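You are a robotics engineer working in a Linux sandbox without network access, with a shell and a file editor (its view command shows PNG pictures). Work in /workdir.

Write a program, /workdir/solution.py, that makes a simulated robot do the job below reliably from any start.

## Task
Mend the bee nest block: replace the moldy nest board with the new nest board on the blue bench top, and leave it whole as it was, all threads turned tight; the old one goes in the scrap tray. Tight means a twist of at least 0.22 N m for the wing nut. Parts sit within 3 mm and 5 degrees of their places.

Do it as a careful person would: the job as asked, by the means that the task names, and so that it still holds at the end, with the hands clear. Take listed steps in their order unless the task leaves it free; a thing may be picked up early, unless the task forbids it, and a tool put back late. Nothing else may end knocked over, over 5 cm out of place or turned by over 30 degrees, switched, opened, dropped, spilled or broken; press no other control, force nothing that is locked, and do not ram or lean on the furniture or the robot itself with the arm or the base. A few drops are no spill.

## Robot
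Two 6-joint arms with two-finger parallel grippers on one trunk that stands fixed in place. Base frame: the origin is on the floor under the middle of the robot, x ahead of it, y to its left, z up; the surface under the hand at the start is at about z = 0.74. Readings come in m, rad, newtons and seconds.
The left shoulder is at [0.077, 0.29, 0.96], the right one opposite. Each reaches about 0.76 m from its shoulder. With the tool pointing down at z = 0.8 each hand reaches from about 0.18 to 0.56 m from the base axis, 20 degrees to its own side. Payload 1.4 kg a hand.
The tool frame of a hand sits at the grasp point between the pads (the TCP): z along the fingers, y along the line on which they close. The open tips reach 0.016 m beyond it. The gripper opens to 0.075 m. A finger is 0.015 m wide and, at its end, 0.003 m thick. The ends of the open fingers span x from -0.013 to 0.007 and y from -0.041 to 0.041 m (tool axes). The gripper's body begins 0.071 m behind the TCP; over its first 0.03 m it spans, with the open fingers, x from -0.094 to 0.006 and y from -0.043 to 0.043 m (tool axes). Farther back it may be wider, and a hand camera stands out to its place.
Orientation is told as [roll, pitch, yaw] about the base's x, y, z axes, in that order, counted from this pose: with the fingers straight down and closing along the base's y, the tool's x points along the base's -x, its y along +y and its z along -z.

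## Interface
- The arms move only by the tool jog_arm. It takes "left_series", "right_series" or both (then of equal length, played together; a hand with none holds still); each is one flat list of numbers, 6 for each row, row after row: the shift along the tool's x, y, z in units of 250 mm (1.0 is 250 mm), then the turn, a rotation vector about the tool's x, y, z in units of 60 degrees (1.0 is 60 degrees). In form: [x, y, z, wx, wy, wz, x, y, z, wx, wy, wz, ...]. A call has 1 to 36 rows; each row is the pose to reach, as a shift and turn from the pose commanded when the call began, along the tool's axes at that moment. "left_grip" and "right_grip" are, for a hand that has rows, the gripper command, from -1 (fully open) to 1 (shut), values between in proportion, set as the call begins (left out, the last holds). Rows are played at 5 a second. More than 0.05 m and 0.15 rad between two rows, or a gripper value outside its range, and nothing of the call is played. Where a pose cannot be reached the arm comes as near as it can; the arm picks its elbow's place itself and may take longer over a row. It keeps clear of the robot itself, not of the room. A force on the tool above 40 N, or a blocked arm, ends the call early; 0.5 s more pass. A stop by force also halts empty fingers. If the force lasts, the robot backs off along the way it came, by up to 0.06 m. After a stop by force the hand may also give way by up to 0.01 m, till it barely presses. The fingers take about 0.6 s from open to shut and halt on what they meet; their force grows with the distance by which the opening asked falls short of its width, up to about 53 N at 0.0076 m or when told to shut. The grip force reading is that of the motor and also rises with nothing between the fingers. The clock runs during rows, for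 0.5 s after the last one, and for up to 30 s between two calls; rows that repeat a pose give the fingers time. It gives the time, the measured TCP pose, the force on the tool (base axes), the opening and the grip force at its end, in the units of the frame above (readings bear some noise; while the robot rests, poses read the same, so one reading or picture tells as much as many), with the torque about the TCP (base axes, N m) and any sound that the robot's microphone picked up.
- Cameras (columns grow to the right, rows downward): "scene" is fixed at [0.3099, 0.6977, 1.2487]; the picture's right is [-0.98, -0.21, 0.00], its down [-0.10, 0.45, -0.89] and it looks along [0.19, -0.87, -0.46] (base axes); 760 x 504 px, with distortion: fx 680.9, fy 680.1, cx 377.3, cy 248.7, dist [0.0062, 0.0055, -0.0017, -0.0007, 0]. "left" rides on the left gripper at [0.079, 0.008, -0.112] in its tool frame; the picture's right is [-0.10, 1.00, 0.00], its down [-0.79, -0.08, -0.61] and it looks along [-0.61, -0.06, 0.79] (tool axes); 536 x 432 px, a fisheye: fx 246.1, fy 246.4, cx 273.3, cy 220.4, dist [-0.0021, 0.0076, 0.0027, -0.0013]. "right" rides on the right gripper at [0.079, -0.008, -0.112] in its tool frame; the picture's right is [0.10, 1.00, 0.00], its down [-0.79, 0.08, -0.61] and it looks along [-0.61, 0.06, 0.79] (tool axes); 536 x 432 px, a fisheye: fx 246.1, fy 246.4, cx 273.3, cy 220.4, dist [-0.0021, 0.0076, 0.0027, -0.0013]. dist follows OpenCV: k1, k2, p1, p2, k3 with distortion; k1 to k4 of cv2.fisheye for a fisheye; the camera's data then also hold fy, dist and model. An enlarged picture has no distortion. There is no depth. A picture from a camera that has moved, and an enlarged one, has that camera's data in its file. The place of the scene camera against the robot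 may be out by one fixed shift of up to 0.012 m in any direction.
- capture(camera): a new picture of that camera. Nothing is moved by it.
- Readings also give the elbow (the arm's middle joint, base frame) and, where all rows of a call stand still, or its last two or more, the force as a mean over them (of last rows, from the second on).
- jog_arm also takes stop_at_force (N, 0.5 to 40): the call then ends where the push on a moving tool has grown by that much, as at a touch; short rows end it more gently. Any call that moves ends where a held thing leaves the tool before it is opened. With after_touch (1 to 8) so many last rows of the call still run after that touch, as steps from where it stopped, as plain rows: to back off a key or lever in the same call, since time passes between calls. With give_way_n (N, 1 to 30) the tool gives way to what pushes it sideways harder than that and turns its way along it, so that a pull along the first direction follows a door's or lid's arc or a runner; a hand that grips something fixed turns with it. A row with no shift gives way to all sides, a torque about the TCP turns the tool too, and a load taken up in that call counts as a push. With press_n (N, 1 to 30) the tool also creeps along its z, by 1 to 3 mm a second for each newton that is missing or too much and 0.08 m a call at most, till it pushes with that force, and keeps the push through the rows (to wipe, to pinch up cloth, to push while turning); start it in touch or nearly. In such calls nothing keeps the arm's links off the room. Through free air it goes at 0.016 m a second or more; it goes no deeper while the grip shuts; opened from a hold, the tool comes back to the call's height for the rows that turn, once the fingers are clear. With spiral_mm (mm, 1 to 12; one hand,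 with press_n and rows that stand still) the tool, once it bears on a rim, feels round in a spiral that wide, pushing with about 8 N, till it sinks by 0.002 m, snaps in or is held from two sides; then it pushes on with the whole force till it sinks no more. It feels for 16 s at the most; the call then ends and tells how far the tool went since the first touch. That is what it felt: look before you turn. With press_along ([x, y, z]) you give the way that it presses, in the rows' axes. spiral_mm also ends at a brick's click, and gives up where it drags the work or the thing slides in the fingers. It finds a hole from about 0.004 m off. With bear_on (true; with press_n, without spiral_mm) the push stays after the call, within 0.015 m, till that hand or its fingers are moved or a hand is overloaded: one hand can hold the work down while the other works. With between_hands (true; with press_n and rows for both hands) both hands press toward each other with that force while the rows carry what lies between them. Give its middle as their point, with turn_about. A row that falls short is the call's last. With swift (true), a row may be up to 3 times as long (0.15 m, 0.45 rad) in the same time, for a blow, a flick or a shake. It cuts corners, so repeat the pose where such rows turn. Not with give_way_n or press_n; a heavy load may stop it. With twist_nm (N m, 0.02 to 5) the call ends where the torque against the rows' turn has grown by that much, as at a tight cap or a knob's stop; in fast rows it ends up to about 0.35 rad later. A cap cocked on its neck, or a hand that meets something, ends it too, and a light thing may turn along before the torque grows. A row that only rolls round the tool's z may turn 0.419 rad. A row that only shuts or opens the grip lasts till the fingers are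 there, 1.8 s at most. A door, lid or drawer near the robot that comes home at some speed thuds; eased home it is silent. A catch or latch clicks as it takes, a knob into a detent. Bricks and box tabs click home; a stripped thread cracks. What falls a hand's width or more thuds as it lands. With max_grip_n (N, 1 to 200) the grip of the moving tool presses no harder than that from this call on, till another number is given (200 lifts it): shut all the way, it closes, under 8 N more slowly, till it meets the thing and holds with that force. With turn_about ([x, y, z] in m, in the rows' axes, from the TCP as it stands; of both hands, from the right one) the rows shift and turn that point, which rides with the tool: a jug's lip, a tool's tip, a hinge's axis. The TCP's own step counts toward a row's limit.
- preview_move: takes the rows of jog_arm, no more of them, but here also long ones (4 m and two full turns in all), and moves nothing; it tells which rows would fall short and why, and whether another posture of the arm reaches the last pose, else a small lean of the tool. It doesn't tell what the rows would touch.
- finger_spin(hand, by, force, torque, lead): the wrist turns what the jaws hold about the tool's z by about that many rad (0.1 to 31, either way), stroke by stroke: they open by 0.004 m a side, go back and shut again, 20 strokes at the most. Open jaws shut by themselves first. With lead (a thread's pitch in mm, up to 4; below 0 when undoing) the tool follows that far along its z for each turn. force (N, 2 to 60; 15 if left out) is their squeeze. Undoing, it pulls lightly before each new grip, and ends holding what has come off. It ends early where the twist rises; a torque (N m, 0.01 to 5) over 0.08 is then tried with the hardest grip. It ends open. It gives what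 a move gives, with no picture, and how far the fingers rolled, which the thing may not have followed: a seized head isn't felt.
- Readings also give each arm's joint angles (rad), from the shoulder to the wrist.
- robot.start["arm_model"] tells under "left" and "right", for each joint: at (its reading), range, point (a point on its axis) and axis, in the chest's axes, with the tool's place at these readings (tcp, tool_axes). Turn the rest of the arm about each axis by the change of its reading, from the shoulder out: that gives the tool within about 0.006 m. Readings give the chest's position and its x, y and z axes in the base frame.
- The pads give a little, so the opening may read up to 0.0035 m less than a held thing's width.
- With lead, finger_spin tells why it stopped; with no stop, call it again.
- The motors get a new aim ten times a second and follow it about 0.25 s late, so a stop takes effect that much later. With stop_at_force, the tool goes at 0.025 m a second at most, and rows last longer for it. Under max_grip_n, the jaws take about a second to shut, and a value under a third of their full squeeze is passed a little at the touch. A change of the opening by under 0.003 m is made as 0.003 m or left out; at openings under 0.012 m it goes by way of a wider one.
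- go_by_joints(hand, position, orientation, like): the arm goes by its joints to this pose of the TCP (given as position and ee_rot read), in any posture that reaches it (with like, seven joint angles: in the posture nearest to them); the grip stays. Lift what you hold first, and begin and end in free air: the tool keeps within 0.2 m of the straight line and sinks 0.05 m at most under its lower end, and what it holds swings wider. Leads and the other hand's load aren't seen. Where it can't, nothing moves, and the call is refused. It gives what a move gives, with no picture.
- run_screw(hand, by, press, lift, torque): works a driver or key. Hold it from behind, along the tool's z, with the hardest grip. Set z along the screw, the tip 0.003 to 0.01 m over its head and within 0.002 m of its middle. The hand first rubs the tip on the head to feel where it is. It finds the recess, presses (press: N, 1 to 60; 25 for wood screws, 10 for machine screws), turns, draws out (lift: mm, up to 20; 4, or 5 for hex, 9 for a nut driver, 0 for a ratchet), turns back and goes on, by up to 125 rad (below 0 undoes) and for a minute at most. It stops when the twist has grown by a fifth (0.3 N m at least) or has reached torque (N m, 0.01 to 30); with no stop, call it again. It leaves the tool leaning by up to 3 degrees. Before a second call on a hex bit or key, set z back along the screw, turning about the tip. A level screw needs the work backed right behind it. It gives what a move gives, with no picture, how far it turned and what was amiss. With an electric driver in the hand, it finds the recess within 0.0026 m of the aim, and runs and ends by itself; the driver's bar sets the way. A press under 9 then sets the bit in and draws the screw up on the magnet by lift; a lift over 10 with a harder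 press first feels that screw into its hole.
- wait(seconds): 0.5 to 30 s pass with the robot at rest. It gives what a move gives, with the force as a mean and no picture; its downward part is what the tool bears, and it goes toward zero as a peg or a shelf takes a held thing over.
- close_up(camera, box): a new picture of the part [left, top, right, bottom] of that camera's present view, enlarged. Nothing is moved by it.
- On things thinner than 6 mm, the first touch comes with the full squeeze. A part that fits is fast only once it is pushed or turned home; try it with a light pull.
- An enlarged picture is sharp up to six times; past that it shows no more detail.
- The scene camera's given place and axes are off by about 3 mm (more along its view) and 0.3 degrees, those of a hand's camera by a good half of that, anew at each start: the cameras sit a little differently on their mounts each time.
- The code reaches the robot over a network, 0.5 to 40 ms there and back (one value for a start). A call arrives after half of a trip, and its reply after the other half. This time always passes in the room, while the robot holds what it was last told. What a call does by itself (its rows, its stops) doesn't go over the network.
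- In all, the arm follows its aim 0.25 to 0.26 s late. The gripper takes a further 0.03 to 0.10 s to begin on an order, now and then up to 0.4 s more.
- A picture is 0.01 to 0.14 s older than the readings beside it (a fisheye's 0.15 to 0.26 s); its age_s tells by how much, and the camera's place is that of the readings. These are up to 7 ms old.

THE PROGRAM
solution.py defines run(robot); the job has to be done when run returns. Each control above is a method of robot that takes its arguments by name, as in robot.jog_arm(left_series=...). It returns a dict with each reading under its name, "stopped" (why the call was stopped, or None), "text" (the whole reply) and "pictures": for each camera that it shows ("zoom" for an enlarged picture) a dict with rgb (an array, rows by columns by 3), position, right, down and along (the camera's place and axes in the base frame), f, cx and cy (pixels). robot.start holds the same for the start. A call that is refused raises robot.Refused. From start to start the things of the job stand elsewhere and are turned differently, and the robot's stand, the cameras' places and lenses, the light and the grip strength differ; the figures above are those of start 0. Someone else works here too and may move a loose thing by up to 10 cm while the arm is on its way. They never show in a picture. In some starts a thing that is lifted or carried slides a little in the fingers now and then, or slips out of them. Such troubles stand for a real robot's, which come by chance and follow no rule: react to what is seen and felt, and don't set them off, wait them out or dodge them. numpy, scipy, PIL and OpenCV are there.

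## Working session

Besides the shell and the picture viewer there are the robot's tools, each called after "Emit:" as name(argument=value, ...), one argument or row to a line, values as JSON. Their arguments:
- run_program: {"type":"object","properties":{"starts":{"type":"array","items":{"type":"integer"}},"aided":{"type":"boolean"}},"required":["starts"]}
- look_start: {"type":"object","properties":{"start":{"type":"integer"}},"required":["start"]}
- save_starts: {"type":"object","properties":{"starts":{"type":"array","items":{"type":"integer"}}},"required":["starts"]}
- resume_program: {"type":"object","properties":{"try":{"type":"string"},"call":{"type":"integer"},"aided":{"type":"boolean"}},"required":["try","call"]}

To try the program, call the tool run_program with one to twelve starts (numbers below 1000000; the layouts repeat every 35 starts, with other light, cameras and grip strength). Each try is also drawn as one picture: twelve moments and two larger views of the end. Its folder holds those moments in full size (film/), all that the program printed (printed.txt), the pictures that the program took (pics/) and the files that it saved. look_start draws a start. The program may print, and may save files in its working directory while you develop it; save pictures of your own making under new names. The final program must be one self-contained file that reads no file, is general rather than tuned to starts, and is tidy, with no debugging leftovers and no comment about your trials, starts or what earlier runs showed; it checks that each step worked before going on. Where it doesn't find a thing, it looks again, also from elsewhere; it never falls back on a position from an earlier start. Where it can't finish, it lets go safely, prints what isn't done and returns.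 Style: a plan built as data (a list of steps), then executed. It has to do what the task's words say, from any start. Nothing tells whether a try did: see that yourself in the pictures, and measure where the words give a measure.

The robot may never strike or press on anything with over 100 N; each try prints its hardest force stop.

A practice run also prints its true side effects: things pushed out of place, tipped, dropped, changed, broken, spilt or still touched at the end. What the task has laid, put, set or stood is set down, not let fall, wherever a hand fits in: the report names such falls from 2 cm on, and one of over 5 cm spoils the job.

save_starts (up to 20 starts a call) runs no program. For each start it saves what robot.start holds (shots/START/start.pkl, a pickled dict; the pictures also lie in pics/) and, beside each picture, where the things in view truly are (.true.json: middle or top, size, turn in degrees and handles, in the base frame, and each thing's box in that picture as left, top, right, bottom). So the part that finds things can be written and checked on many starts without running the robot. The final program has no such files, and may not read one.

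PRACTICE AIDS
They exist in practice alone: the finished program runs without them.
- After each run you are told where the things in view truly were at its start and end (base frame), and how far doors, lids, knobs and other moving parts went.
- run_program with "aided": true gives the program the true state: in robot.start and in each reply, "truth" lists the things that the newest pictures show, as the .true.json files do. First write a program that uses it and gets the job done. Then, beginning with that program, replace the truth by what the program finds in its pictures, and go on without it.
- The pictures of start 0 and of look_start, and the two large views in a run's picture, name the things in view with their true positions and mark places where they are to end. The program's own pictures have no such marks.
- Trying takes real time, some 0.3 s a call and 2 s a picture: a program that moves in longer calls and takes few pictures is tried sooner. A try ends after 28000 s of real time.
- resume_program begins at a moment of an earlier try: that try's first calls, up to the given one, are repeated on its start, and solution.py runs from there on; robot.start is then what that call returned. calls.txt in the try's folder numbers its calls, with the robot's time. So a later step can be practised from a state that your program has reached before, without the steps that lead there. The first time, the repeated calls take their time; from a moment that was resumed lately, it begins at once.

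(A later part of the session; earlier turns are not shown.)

```bash
cd /workdir; ls; ls dev dev/src; wc -l dev/src/*; cat dev/src/a_geom.py
```

```text
dev
pics
runs
shots
solution.py
start0
dev:
an1.py
an2.py
an3.py
an4.py
an5.py
an6.py
an7.py
an8.py
an9.py
c1.py
c2.py
e1.py
e2.py
e3.py
e4.py
e5.py
e6.py
err.pkl
kin.py
lib.py
m0.png
m12.png
m24.png
mk.py
mm.py
mont.py
plot.py
src
t1.py
t2.py
t3.py
t4.py
t5.py
t6.py
tab.py
v.png
vis0.py
x1.py
x2.py
x3.py
xlib.py

dev/src:
a_geom.py
b_vision.py
c_chain.py
d_arm.py
e_bench.py
f_scene.py
g_plan.py
  257 dev/src/a_geom.py
  143 dev/src/b_vision.py
   73 dev/src/c_chain.py
  244 dev/src/d_arm.py
   97 dev/src/e_bench.py
  186 dev/src/f_scene.py
  171 dev/src/g_plan.py
 1171 total
"""Mend the bee nest block: swap its moldy board for the new one and bolt it up again."""
import itertools

import cv2
import numpy as np
from scipy import linalg, ndimage
from scipy.spatial import ConvexHull
from scipy.spatial.transform import Rotation

MM = 0.001
DEG = np.pi / 180

BENCH_Z = 0.74
FOOT = np.array([190, 100, 22]) * MM
BOARD = np.array([150, 58, 15]) * MM
ROOF = np.array([160, 58, 16]) * MM
TRAY = np.array([215, 125, 22]) * MM
NUT = np.array([34, 13, 19]) * MM
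SIZES = {"foot": FOOT, "board": BOARD, "roof": ROOF, "tray": TRAY, "nut": NUT}
TRAY_FLOOR = 4 * MM
BOARD_COUNT = 5
RIBS = np.array([[-29, -25.5], [-17.75, -14.25], [-6.5, 6.5], [14.25, 17.75], [25.5, 29]]) * MM
GROOVE_FLOOR = 7 * MM
ROD_X = 58 * MM
ROD_TOP = 129 * MM
HOLE_RADIUS = 3.3 * MM
SEAT = FOOT[2] + BOARD_COUNT * BOARD[2] + ROOF[2]
HUB_RADIUS = 6.5 * MM
HUB_HEIGHT = 9 * MM
WING = np.array([[5, 1], [10.8, 3], [16.8, 11], [16.8, 17], [13.7, 19], [8.8, 17.1], [5.2, 9]]) * MM
WING_THICKNESS = 3.1 * MM
PITCH = 1 * MM
THREAD_LENGTH = 6 * MM
FULL_OPENING = 75 * MM


class Trouble(Exception):
    """A step did not work."""


# ---------------------------------------------------------------- poses (4 x 4 matrices)

inv = np.linalg.inv


def pose(position=(0, 0, 0), turn=(0, 0, 0)):
    """The pose with this position and this rotation vector or rotation matrix."""
    T = np.eye(4)
    T[:3, :3] = turn if np.ndim(turn) == 2 else Rotation.from_rotvec(turn).as_matrix()
    T[:3, 3] = position
    return T


def nudge(six):
    return pose(six[:3], six[3:])


def as_six(T):
    """Position and rotation vector of a pose, or of each of several."""
    return np.concatenate([T[..., :3, 3], Rotation.from_matrix(T[..., :3, :3]).as_rotvec()], -1)


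def twist(T, goal):
    """The shift and the turn, in base axes, that lead from a pose to another."""
    turn = Rotation.from_matrix(goal[..., :3, :3] @ T[..., :3, :3].swapaxes(-1, -2)).as_rotvec()
    return np.concatenate([goal[..., :3, 3] - T[..., :3, 3], turn], -1)


def level(x, y, z, yaw):
    return pose((x, y, z), (0, 0, yaw))


def raised(T, dz):
    return pose((0, 0, dz)) @ T


def turned(T, yaw):
    return T @ level(0, 0, 0, yaw)


def yaw_of(T):
    return np.arctan2(T[1, 0], T[0, 0])


def tilt_of(T):
    return np.arccos(np.clip(T[2, 2], -1, 1))


def wrap(angle, period=2 * np.pi):
    return (angle + period / 2) % period - period / 2


def carry(T, points):
    return np.asarray(points) @ T[..., :3, :3].swapaxes(-1, -2) + T[..., None, :3, 3]


def unit(v):
    return v / np.linalg.norm(v, axis=-1, keepdims=True)


def corners(low, high):
    return np.array(list(itertools.product(*zip(low, high))))


def box(size):
    """The corners of a box that stands on the origin."""
    return corners(size * [-0.5, -0.5, 0], size * [0.5, 0.5, 1])


def lattice(*axes):
    return np.stack(np.meshgrid(*axes, indexing="ij"), -1)


def gap_to_box(points, T, size):
    """How far points are outside a box that stands on a pose."""
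    out = np.abs(carry(inv(T), points) - size * [0, 0, 0.5]) - size / 2
    return np.linalg.norm(out.clip(0), axis=-1) + out.max(-1).clip(None, 0)


# ---------------------------------------------------------------- shapes

class Shape:
    """Points on a thing's edges, and the convex solids that it is made of.

    A row of `marks` holds a point, the edge's direction there and, where it is
    known, the direction toward the brighter side. A solid is a list of planes.
    """

    def __init__(self, marks=(), solids=()):
        self.marks = np.reshape(marks, (-1, 3, 3))
        self.solids = list(solids)

    def __add__(self, other):
        return Shape(np.concatenate([self.marks, other.marks]), self.solids + other.solids)

    def at(self, T):
        marks = self.marks @ T[:3, :3].T
        marks[:, 0] += T[:3, 3]
        return Shape(marks, [planes @ inv(T) for planes in self.solids])

    def blank(self, margin=0.0):
        """The same solids, grown by the margin, as something that only hides."""
        return Shape(solids=[planes - [0, 0, 0, margin] for planes in self.solids])

    def hides(self, points, eye):
        hidden = np.zeros(len(points), bool)
        for planes in self.solids:
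            outside = points @ planes[:, :3].T + planes[:, 3] + 0.15 * MM
            rate = (eye - points) @ planes[:, :3].T + 1e-12
            enter = np.where(rate < 0, -outside / rate, 0).max(1)
            leave = np.where(rate > 0, -outside / rate, 1).min(1)
            hidden |= np.maximum(enter, 0) < np.minimum(leave, 1)
        return hidden


def solid(points):
    return Shape(solids=[np.unique(ConvexHull(points).equations.round(9), axis=0)])


def line(a, b, step, bright=(0, 0, 0)):
    a, b = np.array(a, float), np.array(b, float)
    n = max(1, round(np.linalg.norm(b - a) / step))
    return Shape([[a + (b - a) * (k + 0.5) / n, unit(b - a), bright] for k in range(n)])


def circle(centre, radius, count, bright=0):
    rays = [np.array([np.cos(a), np.sin(a), 0]) for a in np.arange(count) * 2 * np.pi / count]
    return Shape([[centre + radius * r, (-r[1], r[0], 0), bright * r] for r in rays])


def total(shapes):
    return sum(shapes, Shape())


def cuboid(size, step=4 * MM):
    points = box(size)
    edges = [line(a, b, step) for a, b in itertools.combinations(points, 2) if (a != b).sum() == 1]
    return total(edges) + solid(points)


def holes(height):
    return total(circle((x, 0, height), HOLE_RADIUS, 12, 1) for x in (-ROD_X, ROD_X))


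def board_shape():
    x, y, z = BOARD * [0.5, 0.5, 1]
    shape = holes(z) + solid(corners((-x, -y, 0), (x, y, GROOVE_FLOOR + MM)))
    for a, b in RIBS:
        shape += solid(corners((-x, a, 0), (x, b, z)))
        for side, inward in ((a, 1), (b, -1)):
            outer = abs(side) > y - MM
            shape += line((-x, side, z), (x, side, z), (4 if outer else 9) * MM, (0, 0 if outer else inward, 0))
        shape += total(line((end, a, z), (end, b, z), 1.8 * MM) for end in (-x, x))
    for s in (-1, 1):
        shape += line((-x, s * y, 0), (x, s * y, 0), 6 * MM) + line((s * x, -y, 0), (s * x, y, 0), 4 * MM)
    return shape


def nut_shape():
    rim = circle((0, 0, HUB_HEIGHT), HUB_RADIUS, 32)
    shape = rim + circle((0, 0, HUB_HEIGHT), HOLE_RADIUS, 20) + circle((0, 0, 0), HUB_RADIUS, 10)
    shape += solid(np.vstack([rim.marks[::2, 0], rim.marks[::2, 0] * [1, 1, 0]]))
    for end in (-1, 1):
        faces = [[(end * x, side * WING_THICKNESS / 2, z) for x, z in WING] for side in (-1, 1)]
        shape += solid(faces[0] + faces[1])
        shape += total(line(a, b, 1.3 * MM) for face in faces for a, b in zip(face[1:], face[2:]))
        shape += total(line(a, b, 1.3 * MM) for a, b in list(zip(*faces))[2:])
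    return shape


def tray_shape():
    x, y, z = TRAY * [0.5, 0.5, 1]
    r = 12 * MM
    sides = [line((r - x, s * y, z), (x - r, s * y, z), 5 * MM) + line((s * x, r - y, z), (s * x, y - r, z), 5 * MM)
             for s in (-1, 1)]
    return total(sides)


RODS = total(solid(corners((x - 3 * MM, -3 * MM, 0), (x + 3 * MM, 3 * MM, ROD_TOP))) for x in (-ROD_X, ROD_X))
SHAPES = {"foot": cuboid(FOOT) + RODS, "board": board_shape(), "roof": cuboid(ROOF) + holes(ROOF[2]),
          "nut": nut_shape(), "tray": tray_shape()}
BULK = {**SHAPES, "board": solid(box(BOARD))}


def fingertip_outline(side):
    """The outline that the hand's camera sees of a fully open finger."""
    def spot(x, out, z):
        return np.array([x * MM, side * (FULL_OPENING / 2 + out * MM), z * MM])

    knee, heel = spot(7.8, 6.1, -13), spot(-5.9, 0, 14.8)
    return (line(spot(7.8, 1.25, 14.8), knee, 2 * MM, (0, side, 0))
            + line(knee, spot(7.8, 17.2, -40), 2 * MM, (0, side, 0))
            + line(spot(5, 0, 14.8), heel, 1.5 * MM, (0, 0, 1))
            + line(heel, spot(-28.1, 0, -15), 2 * MM, (-1, 0, 0)))


def finger(side, opening):
    """The corners of a finger in the tool frame."""
    points = [(7, 0, 16), (-4, 0, 16), (7, 3, 16), (-4, 3, 16), (9, 0, -71), (-80, 0, -71),
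              (9, 26, -60), (-80, 26, -60), (9, 26, -71), (-80, 0, -60)]
    return (np.array(points) * MM + [0, opening / 2, 0]) * [1, side, 1]


def hand_shape(opening):
    body = corners(np.array([-94, -50, -200]) * MM, np.array([8, 50, -58]) * MM)
    return solid(finger(-1, opening)) + solid(finger(1, opening)) + solid(body)



def hand_points(opening):
    """Points all over the underside of the hand: fingers, body, wrist and camera."""
    tip, root = lattice([7, 1, -5], [0, 3], [16]), lattice([9, -35, -80], [0, 26], [-60])
    one = np.linspace(tip, root, 5).reshape(-1, 3) + [0, opening / 2 / MM, 0]
    body = lattice(np.linspace(-94, 8, 5), np.linspace(-50, 50, 5), [-62]).reshape(-1, 3)
    wrist = lattice([-100, -45, 10], [-50, 0, 50], [-130, -220]).reshape(-1, 3)
    camera = 30 * unit(lattice([-1, 0, 1], [-1, 0, 1], [0.1, 1.2]).reshape(-1, 3)) + [85, 0, -118]
    return np.vstack([one, one * [1, -1, 1], body, wrist, camera]) * MM
```

```bash
cd /workdir; cat dev/src/b_vision.py dev/src/c_chain.py
```

```text
# ---------------------------------------------------------------- pictures

class Picture:
    def __init__(self, data):
        self.rgb = cv2.GaussianBlur(np.asarray(data["rgb"], np.float32), (0, 0), 0.7)
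        self.focal = np.array([data["f"], data.get("fy", data["f"])])
        self.centre = np.array([data["cx"], data["cy"]]) - 0.5
        self.fisheye = data["dist"] if data.get("model") == "fisheye" else None
        axes = np.array([data["right"], data["down"], data["along"]]).T
        self.told_pose = pose(data["position"], Rotation.from_matrix(axes).as_matrix())

    def project(self, points):
        """The pixels of points that are given in the camera's frame."""
        if self.fisheye is None:
            flat = points[..., :2] / np.maximum(points[..., 2:], MM)
        else:
            radius = np.linalg.norm(points[..., :2], axis=-1, keepdims=True) + 1e-12
            angle = np.arctan2(radius, points[..., 2:])
            bent = angle * np.polyval([*self.fisheye[::-1], 1], np.minimum(angle, 1.3) ** 2)
            flat = points[..., :2] * bent / radius
        return flat * self.focal + self.centre

    def covers(self, pixels, margin=4):
        size = np.array(self.rgb.shape[1::-1])
        inside = ((pixels > margin) & (pixels < size - 1 - margin)).all(-1)
        if self.fisheye is not None:
            inside &= np.linalg.norm((pixels - self.centre) / self.focal, axis=-1) < 1.04
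        return inside

    def colours(self, pixels):
        return cv2.remap(self.rgb, pixels.astype(np.float32), None, cv2.INTER_LINEAR,
                         borderMode=cv2.BORDER_REPLICATE)


class Edges:
    """What a picture shows across the visible edges of a shape, with the shape at a given pose."""

    STEP = 0.5

    def __init__(self, picture, shape, T):
        marks = shape.marks[~shape.hides(shape.marks[:, 0], inv(T)[:3, 3])]
        marks = marks[picture.covers(picture.project(carry(T, marks[:, 0])))]
        if len(marks) < 12:
            raise Trouble("the thing is out of view")
        points = marks[:, 0]
        self.picture = picture
        self.pixels = picture.project(carry(T, points))
        slope = np.stack([picture.project(carry(T, points + 1e-5 * axis)) - self.pixels for axis in np.eye(3)], 2) / 1e-5
        self.along = unit(np.einsum("nij,nj->ni", slope, marks[:, 1]) + 1e-9)
        self.across = self.along[:, ::-1] * [1, -1]
        pull = np.einsum("ni,nij->nj", self.across, slope)
        self.sign = np.sign((pull * marks[:, 2]).sum(1))
        self.jacobian = np.hstack([pull, np.cross(points, pull)])

    def steps(self, reach):
        """The step in colour at offsets up to `reach` px across each edge, and its contrast from 0 to 1."""
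        offsets = np.arange(-reach - 1, reach + 1.1, self.STEP)
        spots = self.pixels[:, None] + offsets[:, None] * self.across[:, None]
        profile = np.mean([self.picture.colours(spots + s * self.along[:, None]) for s in (-1, 0, 1)], 0)
        change = profile[:, 2:] - profile[:, :-2]
        step = np.linalg.norm(change, axis=2)
        step[change.sum(2) * self.sign[:, None] < 0] = 0
        relative = (step / (profile[:, 1:-1].mean(2) + 40)) ** 2
        return offsets[1:-1], step, relative / (relative + 0.07 ** 2)

    def nearest(self, window):
        """The offset and the contrast of the likeliest edge near each mark."""
        offsets, step, contrast = self.steps(np.ceil(2 * window))
        peak = (step[:, 1:-1] >= step[:, :-2]) & (step[:, 1:-1] > step[:, 2:])
        merit = peak * np.sqrt(step[:, 1:-1]) * contrast[:, 1:-1] * np.exp(-0.5 * (offsets[1:-1] / window) ** 2)
        n, k = np.arange(len(merit)), merit.argmax(1) + 1
        a, b, c = step[n, k - 1], step[n, k], step[n, k + 1]
        shift = np.clip(0.5 * (a - c) / np.minimum(a - 2 * b + c, -1e-6), -1, 1)
        return offsets[k] + shift * self.STEP, contrast[n, k] * peak[n, k - 1]


def search_pose(picture, shape, T, spread):
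    """Anneal a swarm of poses around T; the best ones, no two alike."""
    edges = Edges(picture, shape, T)
    reach = np.linalg.norm(edges.jacobian * spread, axis=1).mean()
    offsets, step, contrast = edges.steps(np.ceil(3.5 * reach + 3))
    contrast = (contrast * (step >= ndimage.maximum_filter1d(step, 3, axis=1))).astype(np.float32)
    first = np.arange(len(contrast)) * len(offsets)
    random = np.random.default_rng(0)
    swarm, scale = np.zeros((1, 6)), 1.0
    while True:
        width = max(0.22 * reach * scale, 0.9)
        kernel = np.exp(-0.5 * (np.arange(-round(6 * width), round(6 * width) + 1) * Edges.STEP / width) ** 2)
        field = ndimage.grey_dilation(contrast, structure=kernel[None] - 1).clip(0)
        born = swarm[random.integers(len(swarm), size=5000)] + random.normal(size=(5000, 6)) * spread * scale
        swarm = np.vstack([swarm, born])
        shifts = (swarm @ edges.jacobian.T).astype(np.float32)
        cells = np.rint((shifts - offsets[0]) / Edges.STEP).clip(0, len(offsets) - 1).astype(int)
        score = field.ravel()[cells + first].mean(1) - 0.002 * ((swarm / spread) ** 2).sum(1)
        best = np.argsort(-score)[:120]
        swarm, shifts = swarm[best], shifts[best]
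        if reach * scale < 2:
            break
        scale *= 0.5
    chosen = []
    for k in range(len(swarm)):
        if len(chosen) < 3 and all(np.std(shifts[k] - shifts[j]) > 2.5 for j in chosen):
            chosen.append(k)
    return [T @ nudge(swarm[k]) for k in chosen]


class Fit:
    """A shape's pose in the camera's frame, drawn onto the edges of a picture.

    Its quality is the share of edges found, lengthwise or crosswise, whichever is less.
    """

    def __init__(self, picture, shape, T, guess, spread):
        prior = np.diag(1 / (2 * spread) ** 2)
        for window in (4, 3, 2, 1.5, 1.2):
            edges = Edges(picture, shape, T)
            offset, contrast = edges.nearest(window)
            back, move = as_six(inv(T) @ guess), np.zeros(6)
            for _ in range(4):
                miss = offset - edges.jacobian @ move
                weighted = edges.jacobian.T * (contrast / (1 + (miss / (0.4 * window)) ** 2))
                information = weighted @ edges.jacobian + prior
                move = np.linalg.solve(information, weighted @ offset + prior @ back)
            T = T @ nudge(move)
        self.pose, self.edges = T, edges
        self.covariance = inv(information)
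        self.hits = contrast * np.exp(-0.5 * (miss / 0.7) ** 2)
        shares = unit(edges.jacobian[:, :2] + 1e-9) ** 2
        self.quality = (self.hits @ shares / (shares.sum(0) + 1)).min()


def fit_shape(picture, shape, guesses, spread):
    """The best fit near any of the guessed poses; `spread` is their error (x, y, z, and turn about each)."""
    spread = np.array(spread, float)
    fits = []
    for guess in guesses:
        try:
            fits += [Fit(picture, shape, T, guess, spread) for T in search_pose(picture, shape, guess, spread)]
        except Trouble:
            pass
    return max(fits, key=lambda fit: fit.quality, default=None)


# ---------------------------------------------------------------- kinematics

TOOL_DOWN = np.diag([-1.0, 1.0, -1.0])


class Chain:
    """The six joints of an arm. All methods take one posture or pose, or several."""

    def __init__(self, start, side):
        model = start["arm_model"][side]
        moving = [k for k, (low, high) in enumerate(model["range"]) if high > low]
        chest = pose(start["chest position"])
        self.at = np.array(model["at"])[moving]
        self.range = np.array(model["range"])[moving].T
        self.points = carry(chest, np.array(model["point"])[moving])
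        self.axes = unit(np.array(model["axis"])[moving])
        self.tool = chest @ pose(model["tcp"], Rotation.from_matrix(np.transpose(model["tool_axes"])).as_matrix())
        self.screws = np.zeros((6, 4, 4))
        self.screws[:, :3, :3] = np.cross(np.eye(3), self.axes[:, None])
        self.screws[:, :3, 3] = np.cross(self.points, self.axes)

    def _walk(self, q):
        T, axes, points = np.broadcast_to(np.eye(4), q.shape[:-1] + (4, 4)), [], []
        for k, screw in enumerate(self.screws):
            axes.append(T[..., :3, :3] @ self.axes[k])
            points.append(T[..., :3, :3] @ self.points[k] + T[..., :3, 3])
            angle = (q[..., k] - self.at[k])[..., None, None]
            T = T @ (np.eye(4) + np.sin(angle) * screw + (1 - np.cos(angle)) * (screw @ screw))
        T, axes, points = T @ self.tool, np.stack(axes, -2), np.stack(points, -2)
        return T, np.concatenate([np.cross(axes, T[..., None, :3, 3] - points), axes], -1).swapaxes(-1, -2)

    def forward(self, q):
        return self._walk(np.asarray(q))[0]

    def jacobian(self, q):
        return self._walk(np.asarray(q))[1]

    def bearing(self, T):
        """The direction from the shoulder's upright axis to a pose."""
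        return np.arctan2(T[..., 1, 3] - self.points[0, 1], T[..., 0, 3] - self.points[0, 0])

    def inverse(self, goal):
        """The elbow-up posture at a pose; NaN where the arm is too short."""
        count, goal = np.shape(goal)[:-2], np.reshape(goal, (-1, 4, 4))
        swing = wrap(self.bearing(goal) - self.bearing(self.tool))
        heading = np.arctan2(-goal[..., 0, 1], goal[..., 1, 1]) - np.arctan2(-self.tool[0, 1], self.tool[1, 1])
        q = np.tile(self.at, (len(goal), 1))
        q[..., 0] += swing * np.sign(self.axes[0, 2])
        q[..., 5] += (heading - swing) * np.sign(self.axes[5, 2])
        for _ in range(16):
            T, J = self._walk(q)
            miss = twist(T, goal)
            if np.abs(miss).max() < 1e-6:
                break
            Jt = J.swapaxes(-1, -2)
            step = np.linalg.solve(Jt @ J + 1e-5 * np.eye(6), Jt @ miss[..., None])[..., 0]
            q += step / np.maximum(1, np.abs(step).max(-1, keepdims=True) / 0.4)
        q[..., 5] = wrap(q[..., 5])
        q[np.abs(miss).max(-1) > 1e-4] = np.nan
        return q.reshape(count + (6,))

    def approach(self, q, goal, tolerance, freedom):
        """The posture near q that best trades the tool's distance from a pose against each joint's turn."""
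        for_goal = self.jacobian(q) / tolerance[:, None]
        miss = twist(self.forward(q), goal) / tolerance
        return q + np.linalg.solve(for_goal.T @ for_goal + np.diag(freedom ** -2.0), for_goal.T @ miss)

    def slack(self, q, offsets):
        """How far, in rad, a posture is from the ends of the joints and from a straight elbow."""
        ends = np.minimum(q - offsets - self.range[0], self.range[1] - q + offsets).min(-1)
        return np.nan_to_num(np.minimum(ends, 0.5 * (q[..., 2] - 0.3)), nan=-1)
```

```bash
cd /workdir; cat dev/src/d_arm.py dev/src/e_bench.py
```

```text
# ---------------------------------------------------------------- what is known, and how well

class Belief:
    """A Kalman filter over the errors of both arms and the places of the things."""

    def __init__(self):
        self.mean = np.zeros(0)
        self.covariance = np.zeros((0, 0))

    def add(self, mean, sigma):
        self.mean = np.append(self.mean, mean)
        self.covariance = linalg.block_diag(self.covariance, np.diag(np.square(sigma)))
        return np.arange(len(self.mean) - len(mean), len(self.mean))

    def copy(self, source, target):
        """Make some entries a copy of others, so that later news about the arms corrects both."""
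        order = np.arange(len(self.mean))
        order[target] = source
        self.mean, self.covariance = self.mean[order], self.covariance[np.ix_(order, order)]

    def loosen(self, index, sigma):
        self.covariance[index, index] += np.square(sigma)

    def fade(self, index, keep, sigma):
        """Keep only a share of what is known about these entries."""
        self.mean[index] *= keep
        self.covariance[index] *= keep[:, None]
        self.covariance[:, index] *= keep
        self.loosen(index, sigma * np.sqrt(1 - keep ** 2))

    def linearise(self, index, function, x):
        """A function of some entries at x: its value, its slope and its covariance."""
        value = function(x)
        slope = np.transpose([function(x + 1e-6 * axis) - value for axis in np.eye(len(x))]) / 1e-6
        return value, slope, slope @ self.covariance[np.ix_(index, index)] @ slope.T

    def update(self, index, residual, noise):
        """Draw residual(entries) toward zero, unless that would be too great a surprise."""
        mean = self.mean
        for _ in range(3):
            miss, slope, spread = self.linearise(index, residual, mean[index])
            news = slope @ (mean - self.mean)[index] - miss
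            gain = self.covariance[:, index] @ slope.T @ inv(spread + noise)
            mean = self.mean + gain @ news
        self.surprise = news @ inv(spread + noise) @ news
        if self.surprise > 45:
            return False
        self.mean = mean
        self.covariance = self.covariance - gain @ (spread + noise) @ gain.T
        return True


# ---------------------------------------------------------------- moving an arm

FRICTION = np.array([5, 13.5, 7.5, 6, 7, 6]) * 1e-3
SAG = np.array([0, 0, -3, 0, 0, 0]) * 1e-3
PLAY = np.array([2.7, 1.5, 1.3, 1.2, 1.7, 1.1]) * 1e-3
BEND, WOBBLE = 2.5e-3, 1.3e-3
STIFFNESS = np.array([80, 80, 80, 10, 10, 10])
FAST, STEADY, SLOW, CREEP = 36 * MM, 22 * MM, 8 * MM, 3 * MM


def six(shift, turn):
    return np.repeat([shift, turn], 3)


def eased(rows):
    """Shares of a path, one for each row, that start and end gently."""
    count = int(np.ceil(rows)) + 2
    k = np.arange(1, count + 1)
    pace = np.minimum(np.minimum(k, k[::-1]), 3)
    return np.cumsum(pace) / pace.sum()


def strides(poses):
    """The lengths of the steps between poses; a turn counts as it shows a sixth of a metre away."""
    steps = twist(poses[:-1], poses[1:]).reshape(-1, 2, 3)
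    return (np.linalg.norm(steps, axis=2) / [1, 6]).max(1)


class Arm:
    """An arm, moved by true poses: its joints' offsets, play and friction are learnt and allowed for."""

    def __init__(self, robot, side, belief):
        self.robot, self.side, self.belief = robot, side, belief
        self.sign = 1 if side == "left" else -1
        self.chain = Chain(robot.start, side)
        self.offsets = belief.add(np.zeros(6), np.full(6, 0.03))
        self.bend = belief.add(np.zeros(6), np.full(6, BEND))
        self.wobble = belief.add(np.zeros(6), np.full(6, WOBBLE))
        self.play = belief.add(PLAY, 0.3 * PLAY)
        self.mount = belief.add(np.zeros(6), six(2 * MM, 0.003))
        self.errors = np.concatenate([self.offsets, self.bend, self.wobble, self.play, self.mount])
        self.friction, self.sag, self.lag = FRICTION.copy(), SAG.copy(), np.zeros(6)
        self.motors, self.command = self.chain.at, None
        self.read(robot.start)
        self.whole_view = Picture(robot.start["pictures"][side])
        self.told_mount = inv(self.chain.forward(self.motors)) @ self.whole_view.told_pose

    def read(self, reply):
        """Take in a reply; the joint angles and the pose each make up for the other's rounding."""
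        turn = Rotation.from_euler("xyz", reply[self.side + "_ee_rot"]).as_matrix() @ TOOL_DOWN
        told = pose(reply[self.side + "_position"], turn)
        angles = np.delete(reply[self.side + "_joint angles"], 2)
        self.pass_through(self.chain.approach(angles, told, six(0.18 * MM, 7e-4), np.full(6, 6e-4)))
        self.opening = reply[self.side + "_width"]
        self.twist = reply[self.side + "_wrist_torque"][2]

    def pass_through(self, motors):
        """Each link trails its motor within the gear's play, and grows less well known as it turns."""
        gone = motors - self.motors
        self.lag = np.clip(self.lag + gone / PLAY, -1, 1)
        self.belief.fade(self.bend, np.exp(-np.abs(gone) / 0.8), BEND)
        self.belief.fade(self.wobble, np.exp(-np.abs(gone) / 0.02), WOBBLE)
        self.motors = motors

    def joints(self, errors=None):
        errors = self.belief.mean[self.errors] if errors is None else errors
        offsets, bend, wobble, play, _ = errors.reshape(5, 6)
        return self.motors + offsets + bend + wobble - play * self.lag

    def pose(self):
        return self.chain.forward(self.joints())

    def camera(self, errors=None):
        errors = self.belief.mean[self.errors] if errors is None else errors
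        return self.chain.forward(self.joints(errors)) @ self.told_mount @ nudge(errors[-6:])

    def slack(self, poses):
        return self.chain.slack(self.chain.inverse(poses), self.belief.mean[self.offsets])

    def photo(self, points=None, margin=12):
        """The camera's whole view, or a close-up of these points."""
        if points is None:
            return Picture(self.robot.capture(camera=self.side)["pictures"][self.side])
        size = np.array(self.whole_view.rgb.shape[1::-1])
        pixels = self.whole_view.project(carry(inv(self.camera()), points)).clip(0, size)
        low, high = pixels.min(0) - margin, pixels.max(0) + margin
        span = np.clip((high - low).max(), 110, 330)
        corner = np.clip((low + high - span) / 2, 0, size - span)
        reply = self.robot.close_up(camera=self.side, box=[int(v) for v in (*corner, *(corner + span))])
        return Picture(reply["pictures"]["zoom"])

    def find_fingers(self):
        """Learn from the open fingers' outline how the camera sits on the hand."""
        picture = self.photo(carry(self.pose(), corners((-0.03, -0.06, -0.04), (0.008, 0.06, 0.016))), 4)
        outline = fingertip_outline(1) + fingertip_outline(-1)
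        fit = fit_shape(picture, outline, [inv(self.told_mount)], six(2 * MM, 0.003))
        return fit is not None and fit.quality > 0.5 and self.belief.update(
            self.mount, lambda x: as_six(inv(self.told_mount @ nudge(x) @ fit.pose)),
            fit.covariance + np.diag(six(0.3 * MM, 0.003) ** 2))

    def anchor(self):
        """Make the pose that is read the commanded one."""
        motors = np.clip(self.motors, *(self.chain.range + [[0.003], [-0.003]]))
        T = self.chain.forward(motors)
        turn = Rotation.from_matrix(T[:3, :3] @ TOOL_DOWN).as_euler("xyz")
        self.read(self.robot.go_by_joints(hand=self.side, position=T[:3, 3].tolist(), orientation=turn.tolist(),
                                          like=np.insert(motors, 2, 0).tolist()))
        self.command = motors

    def send(self, commands, via=(), **options):
        """Play joint commands as rows of jog_arm; tells whether all of them were played."""
        for first in range(0, len(commands), 36):
            if self.command is None:
                self.anchor()
            batch = np.clip(commands[first:first + 36], *(self.chain.range + [[0.003], [-0.003]]))
            rows = as_six(inv(self.chain.forward(self.command)) @ self.chain.forward(batch))
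            for before, row in zip(rows[:, 3:], rows[1:, 3:]):
                if before @ row < -4:
                    row -= 2 * np.pi * unit(row)
            steps = np.linalg.norm(np.diff(rows, axis=0, prepend=0).reshape(-1, 2, 3), axis=2)
            swift = {"swift": True} if (steps > [0.049, 0.147]).any() else {}
            series = (rows / six(0.25, 60 * DEG)).ravel().tolist()
            self.reply = self.robot.jog_arm(**{self.side + "_series": series}, **swift, **options)
            self.command = batch[-1]
            if self.reply["stopped"] or "out of reach" in self.reply["text"]:
                self.read(self.reply)
                self.command = None
                return False
        for motors in via:
            self.pass_through(motors)
        self.read(self.reply)
        return True

    def ways(self, path):
        """The direction in which each joint runs at each posture of a path; 0 for one that stays."""
        ways, farthest, since = np.zeros_like(path), self.joints(), np.zeros(6, int)
        for k, posture in enumerate(path):
            for j, gone in enumerate(posture - farthest):
                onward, clear = gone * ways[k, j] > 0, abs(gone) > 1e-3
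                if clear and not onward:
                    ways[since[j]:, j] = np.sign(gone)
                if clear or onward:
                    farthest[j], since[j] = posture[j], k + 1
        return ways

    def follow(self, path, rest=2, push=None, **options):
        """Run through true postures.

        In contact, `push` is the force (base axes) to press with beyond what the path itself causes.
        """
        if np.isnan(path).any():
            raise Trouble(f"the {self.side} arm cannot reach there")
        path = np.vstack([path] + [path[-1]] * rest)
        ways, before = self.ways(path), self.motors
        motors = before + path - self.joints() + (ways - self.lag) * np.abs(ways) * self.belief.mean[self.play]
        commands = motors + self.sag + ways * self.friction
        if push is not None:
            commands += np.einsum("nij,i->nj", self.chain.jacobian(path)[:, :3], push) / STIFFNESS
        if not self.send(commands, motors[:-2 - rest], **options):
            return False
        if push is None:
            short = np.clip(motors[-1] - self.motors, -0.008, 0.008) * (np.abs(self.motors - before) > 0.003)
            self.sag += 0.2 * short
            self.friction = np.clip(self.friction + 0.1 * short * ways[-1], 0.5 * FRICTION, 1.6 * FRICTION)
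        return True

    def line(self, goal, pace=SLOW, **options):
        """Move the tool straight to a pose."""
        start = self.pose()
        way = as_six(inv(start) @ goal)
        shares = eased(strides(np.array([start, goal]))[0] / pace)
        return self.follow(self.chain.inverse([start @ nudge(way * share) for share in shares]), **options)

    def run_along(self, trail, pace, **options):
        """Move along a close sequence of postures."""
        gone = np.append(0, np.cumsum(strides(self.chain.forward(trail)) + 1e-9))
        marks = eased(gone[-1] / pace) * gone[-1]
        return self.follow(np.transpose([np.interp(marks, gone, angles) for angles in trail.T]), **options)

    def settle(self, goal, tolerance, **options):
        for _ in range(3):
            if np.linalg.norm(twist(self.pose(), goal)[:3]) < tolerance:
                break
            self.line(goal, **options)

    def relax(self):
        """Stay here, with no push left in the joints."""
        self.send(np.array([self.motors + self.sag] * 2))

    def grip(self, opening):
        self.send(np.array([self.motors + self.sag] * 2), **{self.side + "_grip": 1 - 2 * opening / FULL_OPENING})

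# ---------------------------------------------------------------- the bench from above

CELL = 4 * MM
GRID = lattice(np.arange(0.08, 0.84, CELL), np.arange(-0.64, 0.64, CELL), [BENCH_Z])[:, :, 0]
TINTS = {"roof": (1.0, 0.33), "board": (0.22, 0.38), "foot": (0.3, 0.45), "tray": (0.18, 0.8)}


def on_grid(field, points):
    """The values of a map at these points."""
    cells = np.rint((points[..., :2] - GRID[0, 0, :2]) / CELL).astype(int).clip(0, np.array(field.shape) - 1)
    return field[cells[..., 0], cells[..., 1]]


def tones(colours):
    """Redness, yellowness and brightness, as logarithms."""
    r, g, b = np.moveaxis(np.log(colours + 4), -1, 0)
    return np.stack([r - g, g - b, g], -1)


class View:
    """A whole picture of a hand's camera, laid out over the bench."""

    def __init__(self, picture, camera, hand):
        self.picture, self.camera, self.hand = picture, camera, hand
        self.bench = np.zeros(3)
        middle = np.linalg.norm(GRID[..., :2] - carry(camera, [(0, 0, 0.4)])[0, :2], axis=2) < 0.3
        sample = self.plane(0)[middle]
        sample = sample[np.isfinite(sample[:, 0])]
        self.bench = np.median(sample, 0)
        for reach in (0.2, 0.12, 0.08):
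            alike = np.linalg.norm(sample[:, :2] - self.bench[:2], axis=1) < reach
            self.bench = np.median(sample[alike], 0) if alike.any() else self.bench

    def plane(self, height):
        """The tones at this height over each cell, against those of the bench; NaN where unseen."""
        points = GRID + [0, 0, height]
        pixels = self.picture.project(carry(inv(self.camera), points))
        seen = self.picture.covers(pixels)
        seen[seen] = ~self.hand.hides(points[seen], self.camera[:3, 3])
        return np.where(seen[..., None], tones(self.picture.colours(pixels)) - self.bench, np.nan)

    def candidates(self, kind, height, count=3):
        """Where on the bench a rectangle of this kind's size and tint shows best at this height."""
        away = np.linalg.norm(self.plane(height)[..., :2] - TINTS[kind], axis=2) / np.linalg.norm(TINTS[kind])
        like = np.nan_to_num(np.clip((0.75 - away) / 0.35, 0, 1), nan=0.35)
        span = np.arange(-36, 37) * CELL
        patch = lattice(span, span, [0.0])[:, :, 0]
        yaws, scores = np.arange(0, 180, 5) * DEG, []
        for yaw in yaws:
            gap = gap_to_box(patch, level(0, 0, -0.5, yaw), np.append(SIZES[kind][:2], 1))
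            inside, around = gap < 0, (gap > 3 * MM) & (gap < 20 * MM)
            scores.append(cv2.filter2D(like, -1, inside / inside.sum() - 0.8 * around / around.sum()))
        score, yaw = np.max(scores, 0), yaws[np.argmax(scores, 0)]
        peaks = np.argwhere((score == ndimage.maximum_filter(score, 21)) & (score > 0.25))
        peaks = sorted(map(tuple, peaks), key=lambda cell: -score[cell])[:count]
        return [level(*GRID[cell], yaw[cell]) for cell in peaks]

    def bare(self):
        """The cells that show nothing but the bench top."""
        tone = self.plane(0)
        plain = (np.linalg.norm(tone[..., :2], axis=2) < 0.13) & (tone[..., 2] > -0.9) & (tone[..., 2] < 0.35)
        return ndimage.median_filter(plain, 3)


class Map:
    """Where the bench is bare, and how high whatever else stands on it can be."""

    STOREY = 20 * MM

    def __init__(self, views, things):
        self.bare = np.zeros(GRID.shape[:2], bool)
        filled = np.ones(GRID.shape[:2] + (16,), bool)
        for thing in things:
            self.bare |= gap_to_box(GRID, level(*thing.pose()[:2, 3], 0, yaw_of(thing.pose())),
                                    np.append(thing.size[:2], 1)) < 10 * MM
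        known = total(solid(thing.corners()) for thing in things).blank(8 * MM)
        for view in views:
            eye, bare = view.camera[:3, 3], view.bare()
            self.bare |= bare
            explained = bare | known.hides(GRID.reshape(-1, 3), eye).reshape(bare.shape)
            for k in range(12):
                behind = eye + (GRID - eye) / (1 - k * self.STOREY / (eye[2] - BENCH_Z))
                filled[..., k] &= ~on_grid(explained, behind)
        regions, _ = ndimage.label(ndimage.binary_opening(self.bare, iterations=2))
        self.bare = regions == np.bincount(regions.ravel())[1:].argmax() + 1
        filled &= np.cumsum(self.bare, axis=0)[..., None] > 0
        filled = ndimage.binary_opening(np.logical_and.accumulate(filled, axis=2), np.ones((3, 3, 1)))
        self.room = ndimage.distance_transform_edt(self.bare) * CELL
        spacing = (CELL, CELL, self.STOREY)
        self.gaps = (ndimage.distance_transform_edt(~filled, spacing) - ndimage.distance_transform_edt(filled, spacing))

    def gap(self, points):
        """How far points are from whatever else stands on the bench."""
        storey = (points[..., 2] - BENCH_Z) / self.STOREY - 0.5
        cells = [*np.moveaxis((points[..., :2] - GRID[0, 0, :2]) / CELL, -1, 0), storey]
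        return ndimage.map_coordinates(self.gaps, cells, order=1, mode="nearest") + (storey - 15).clip(0) * self.STOREY
```

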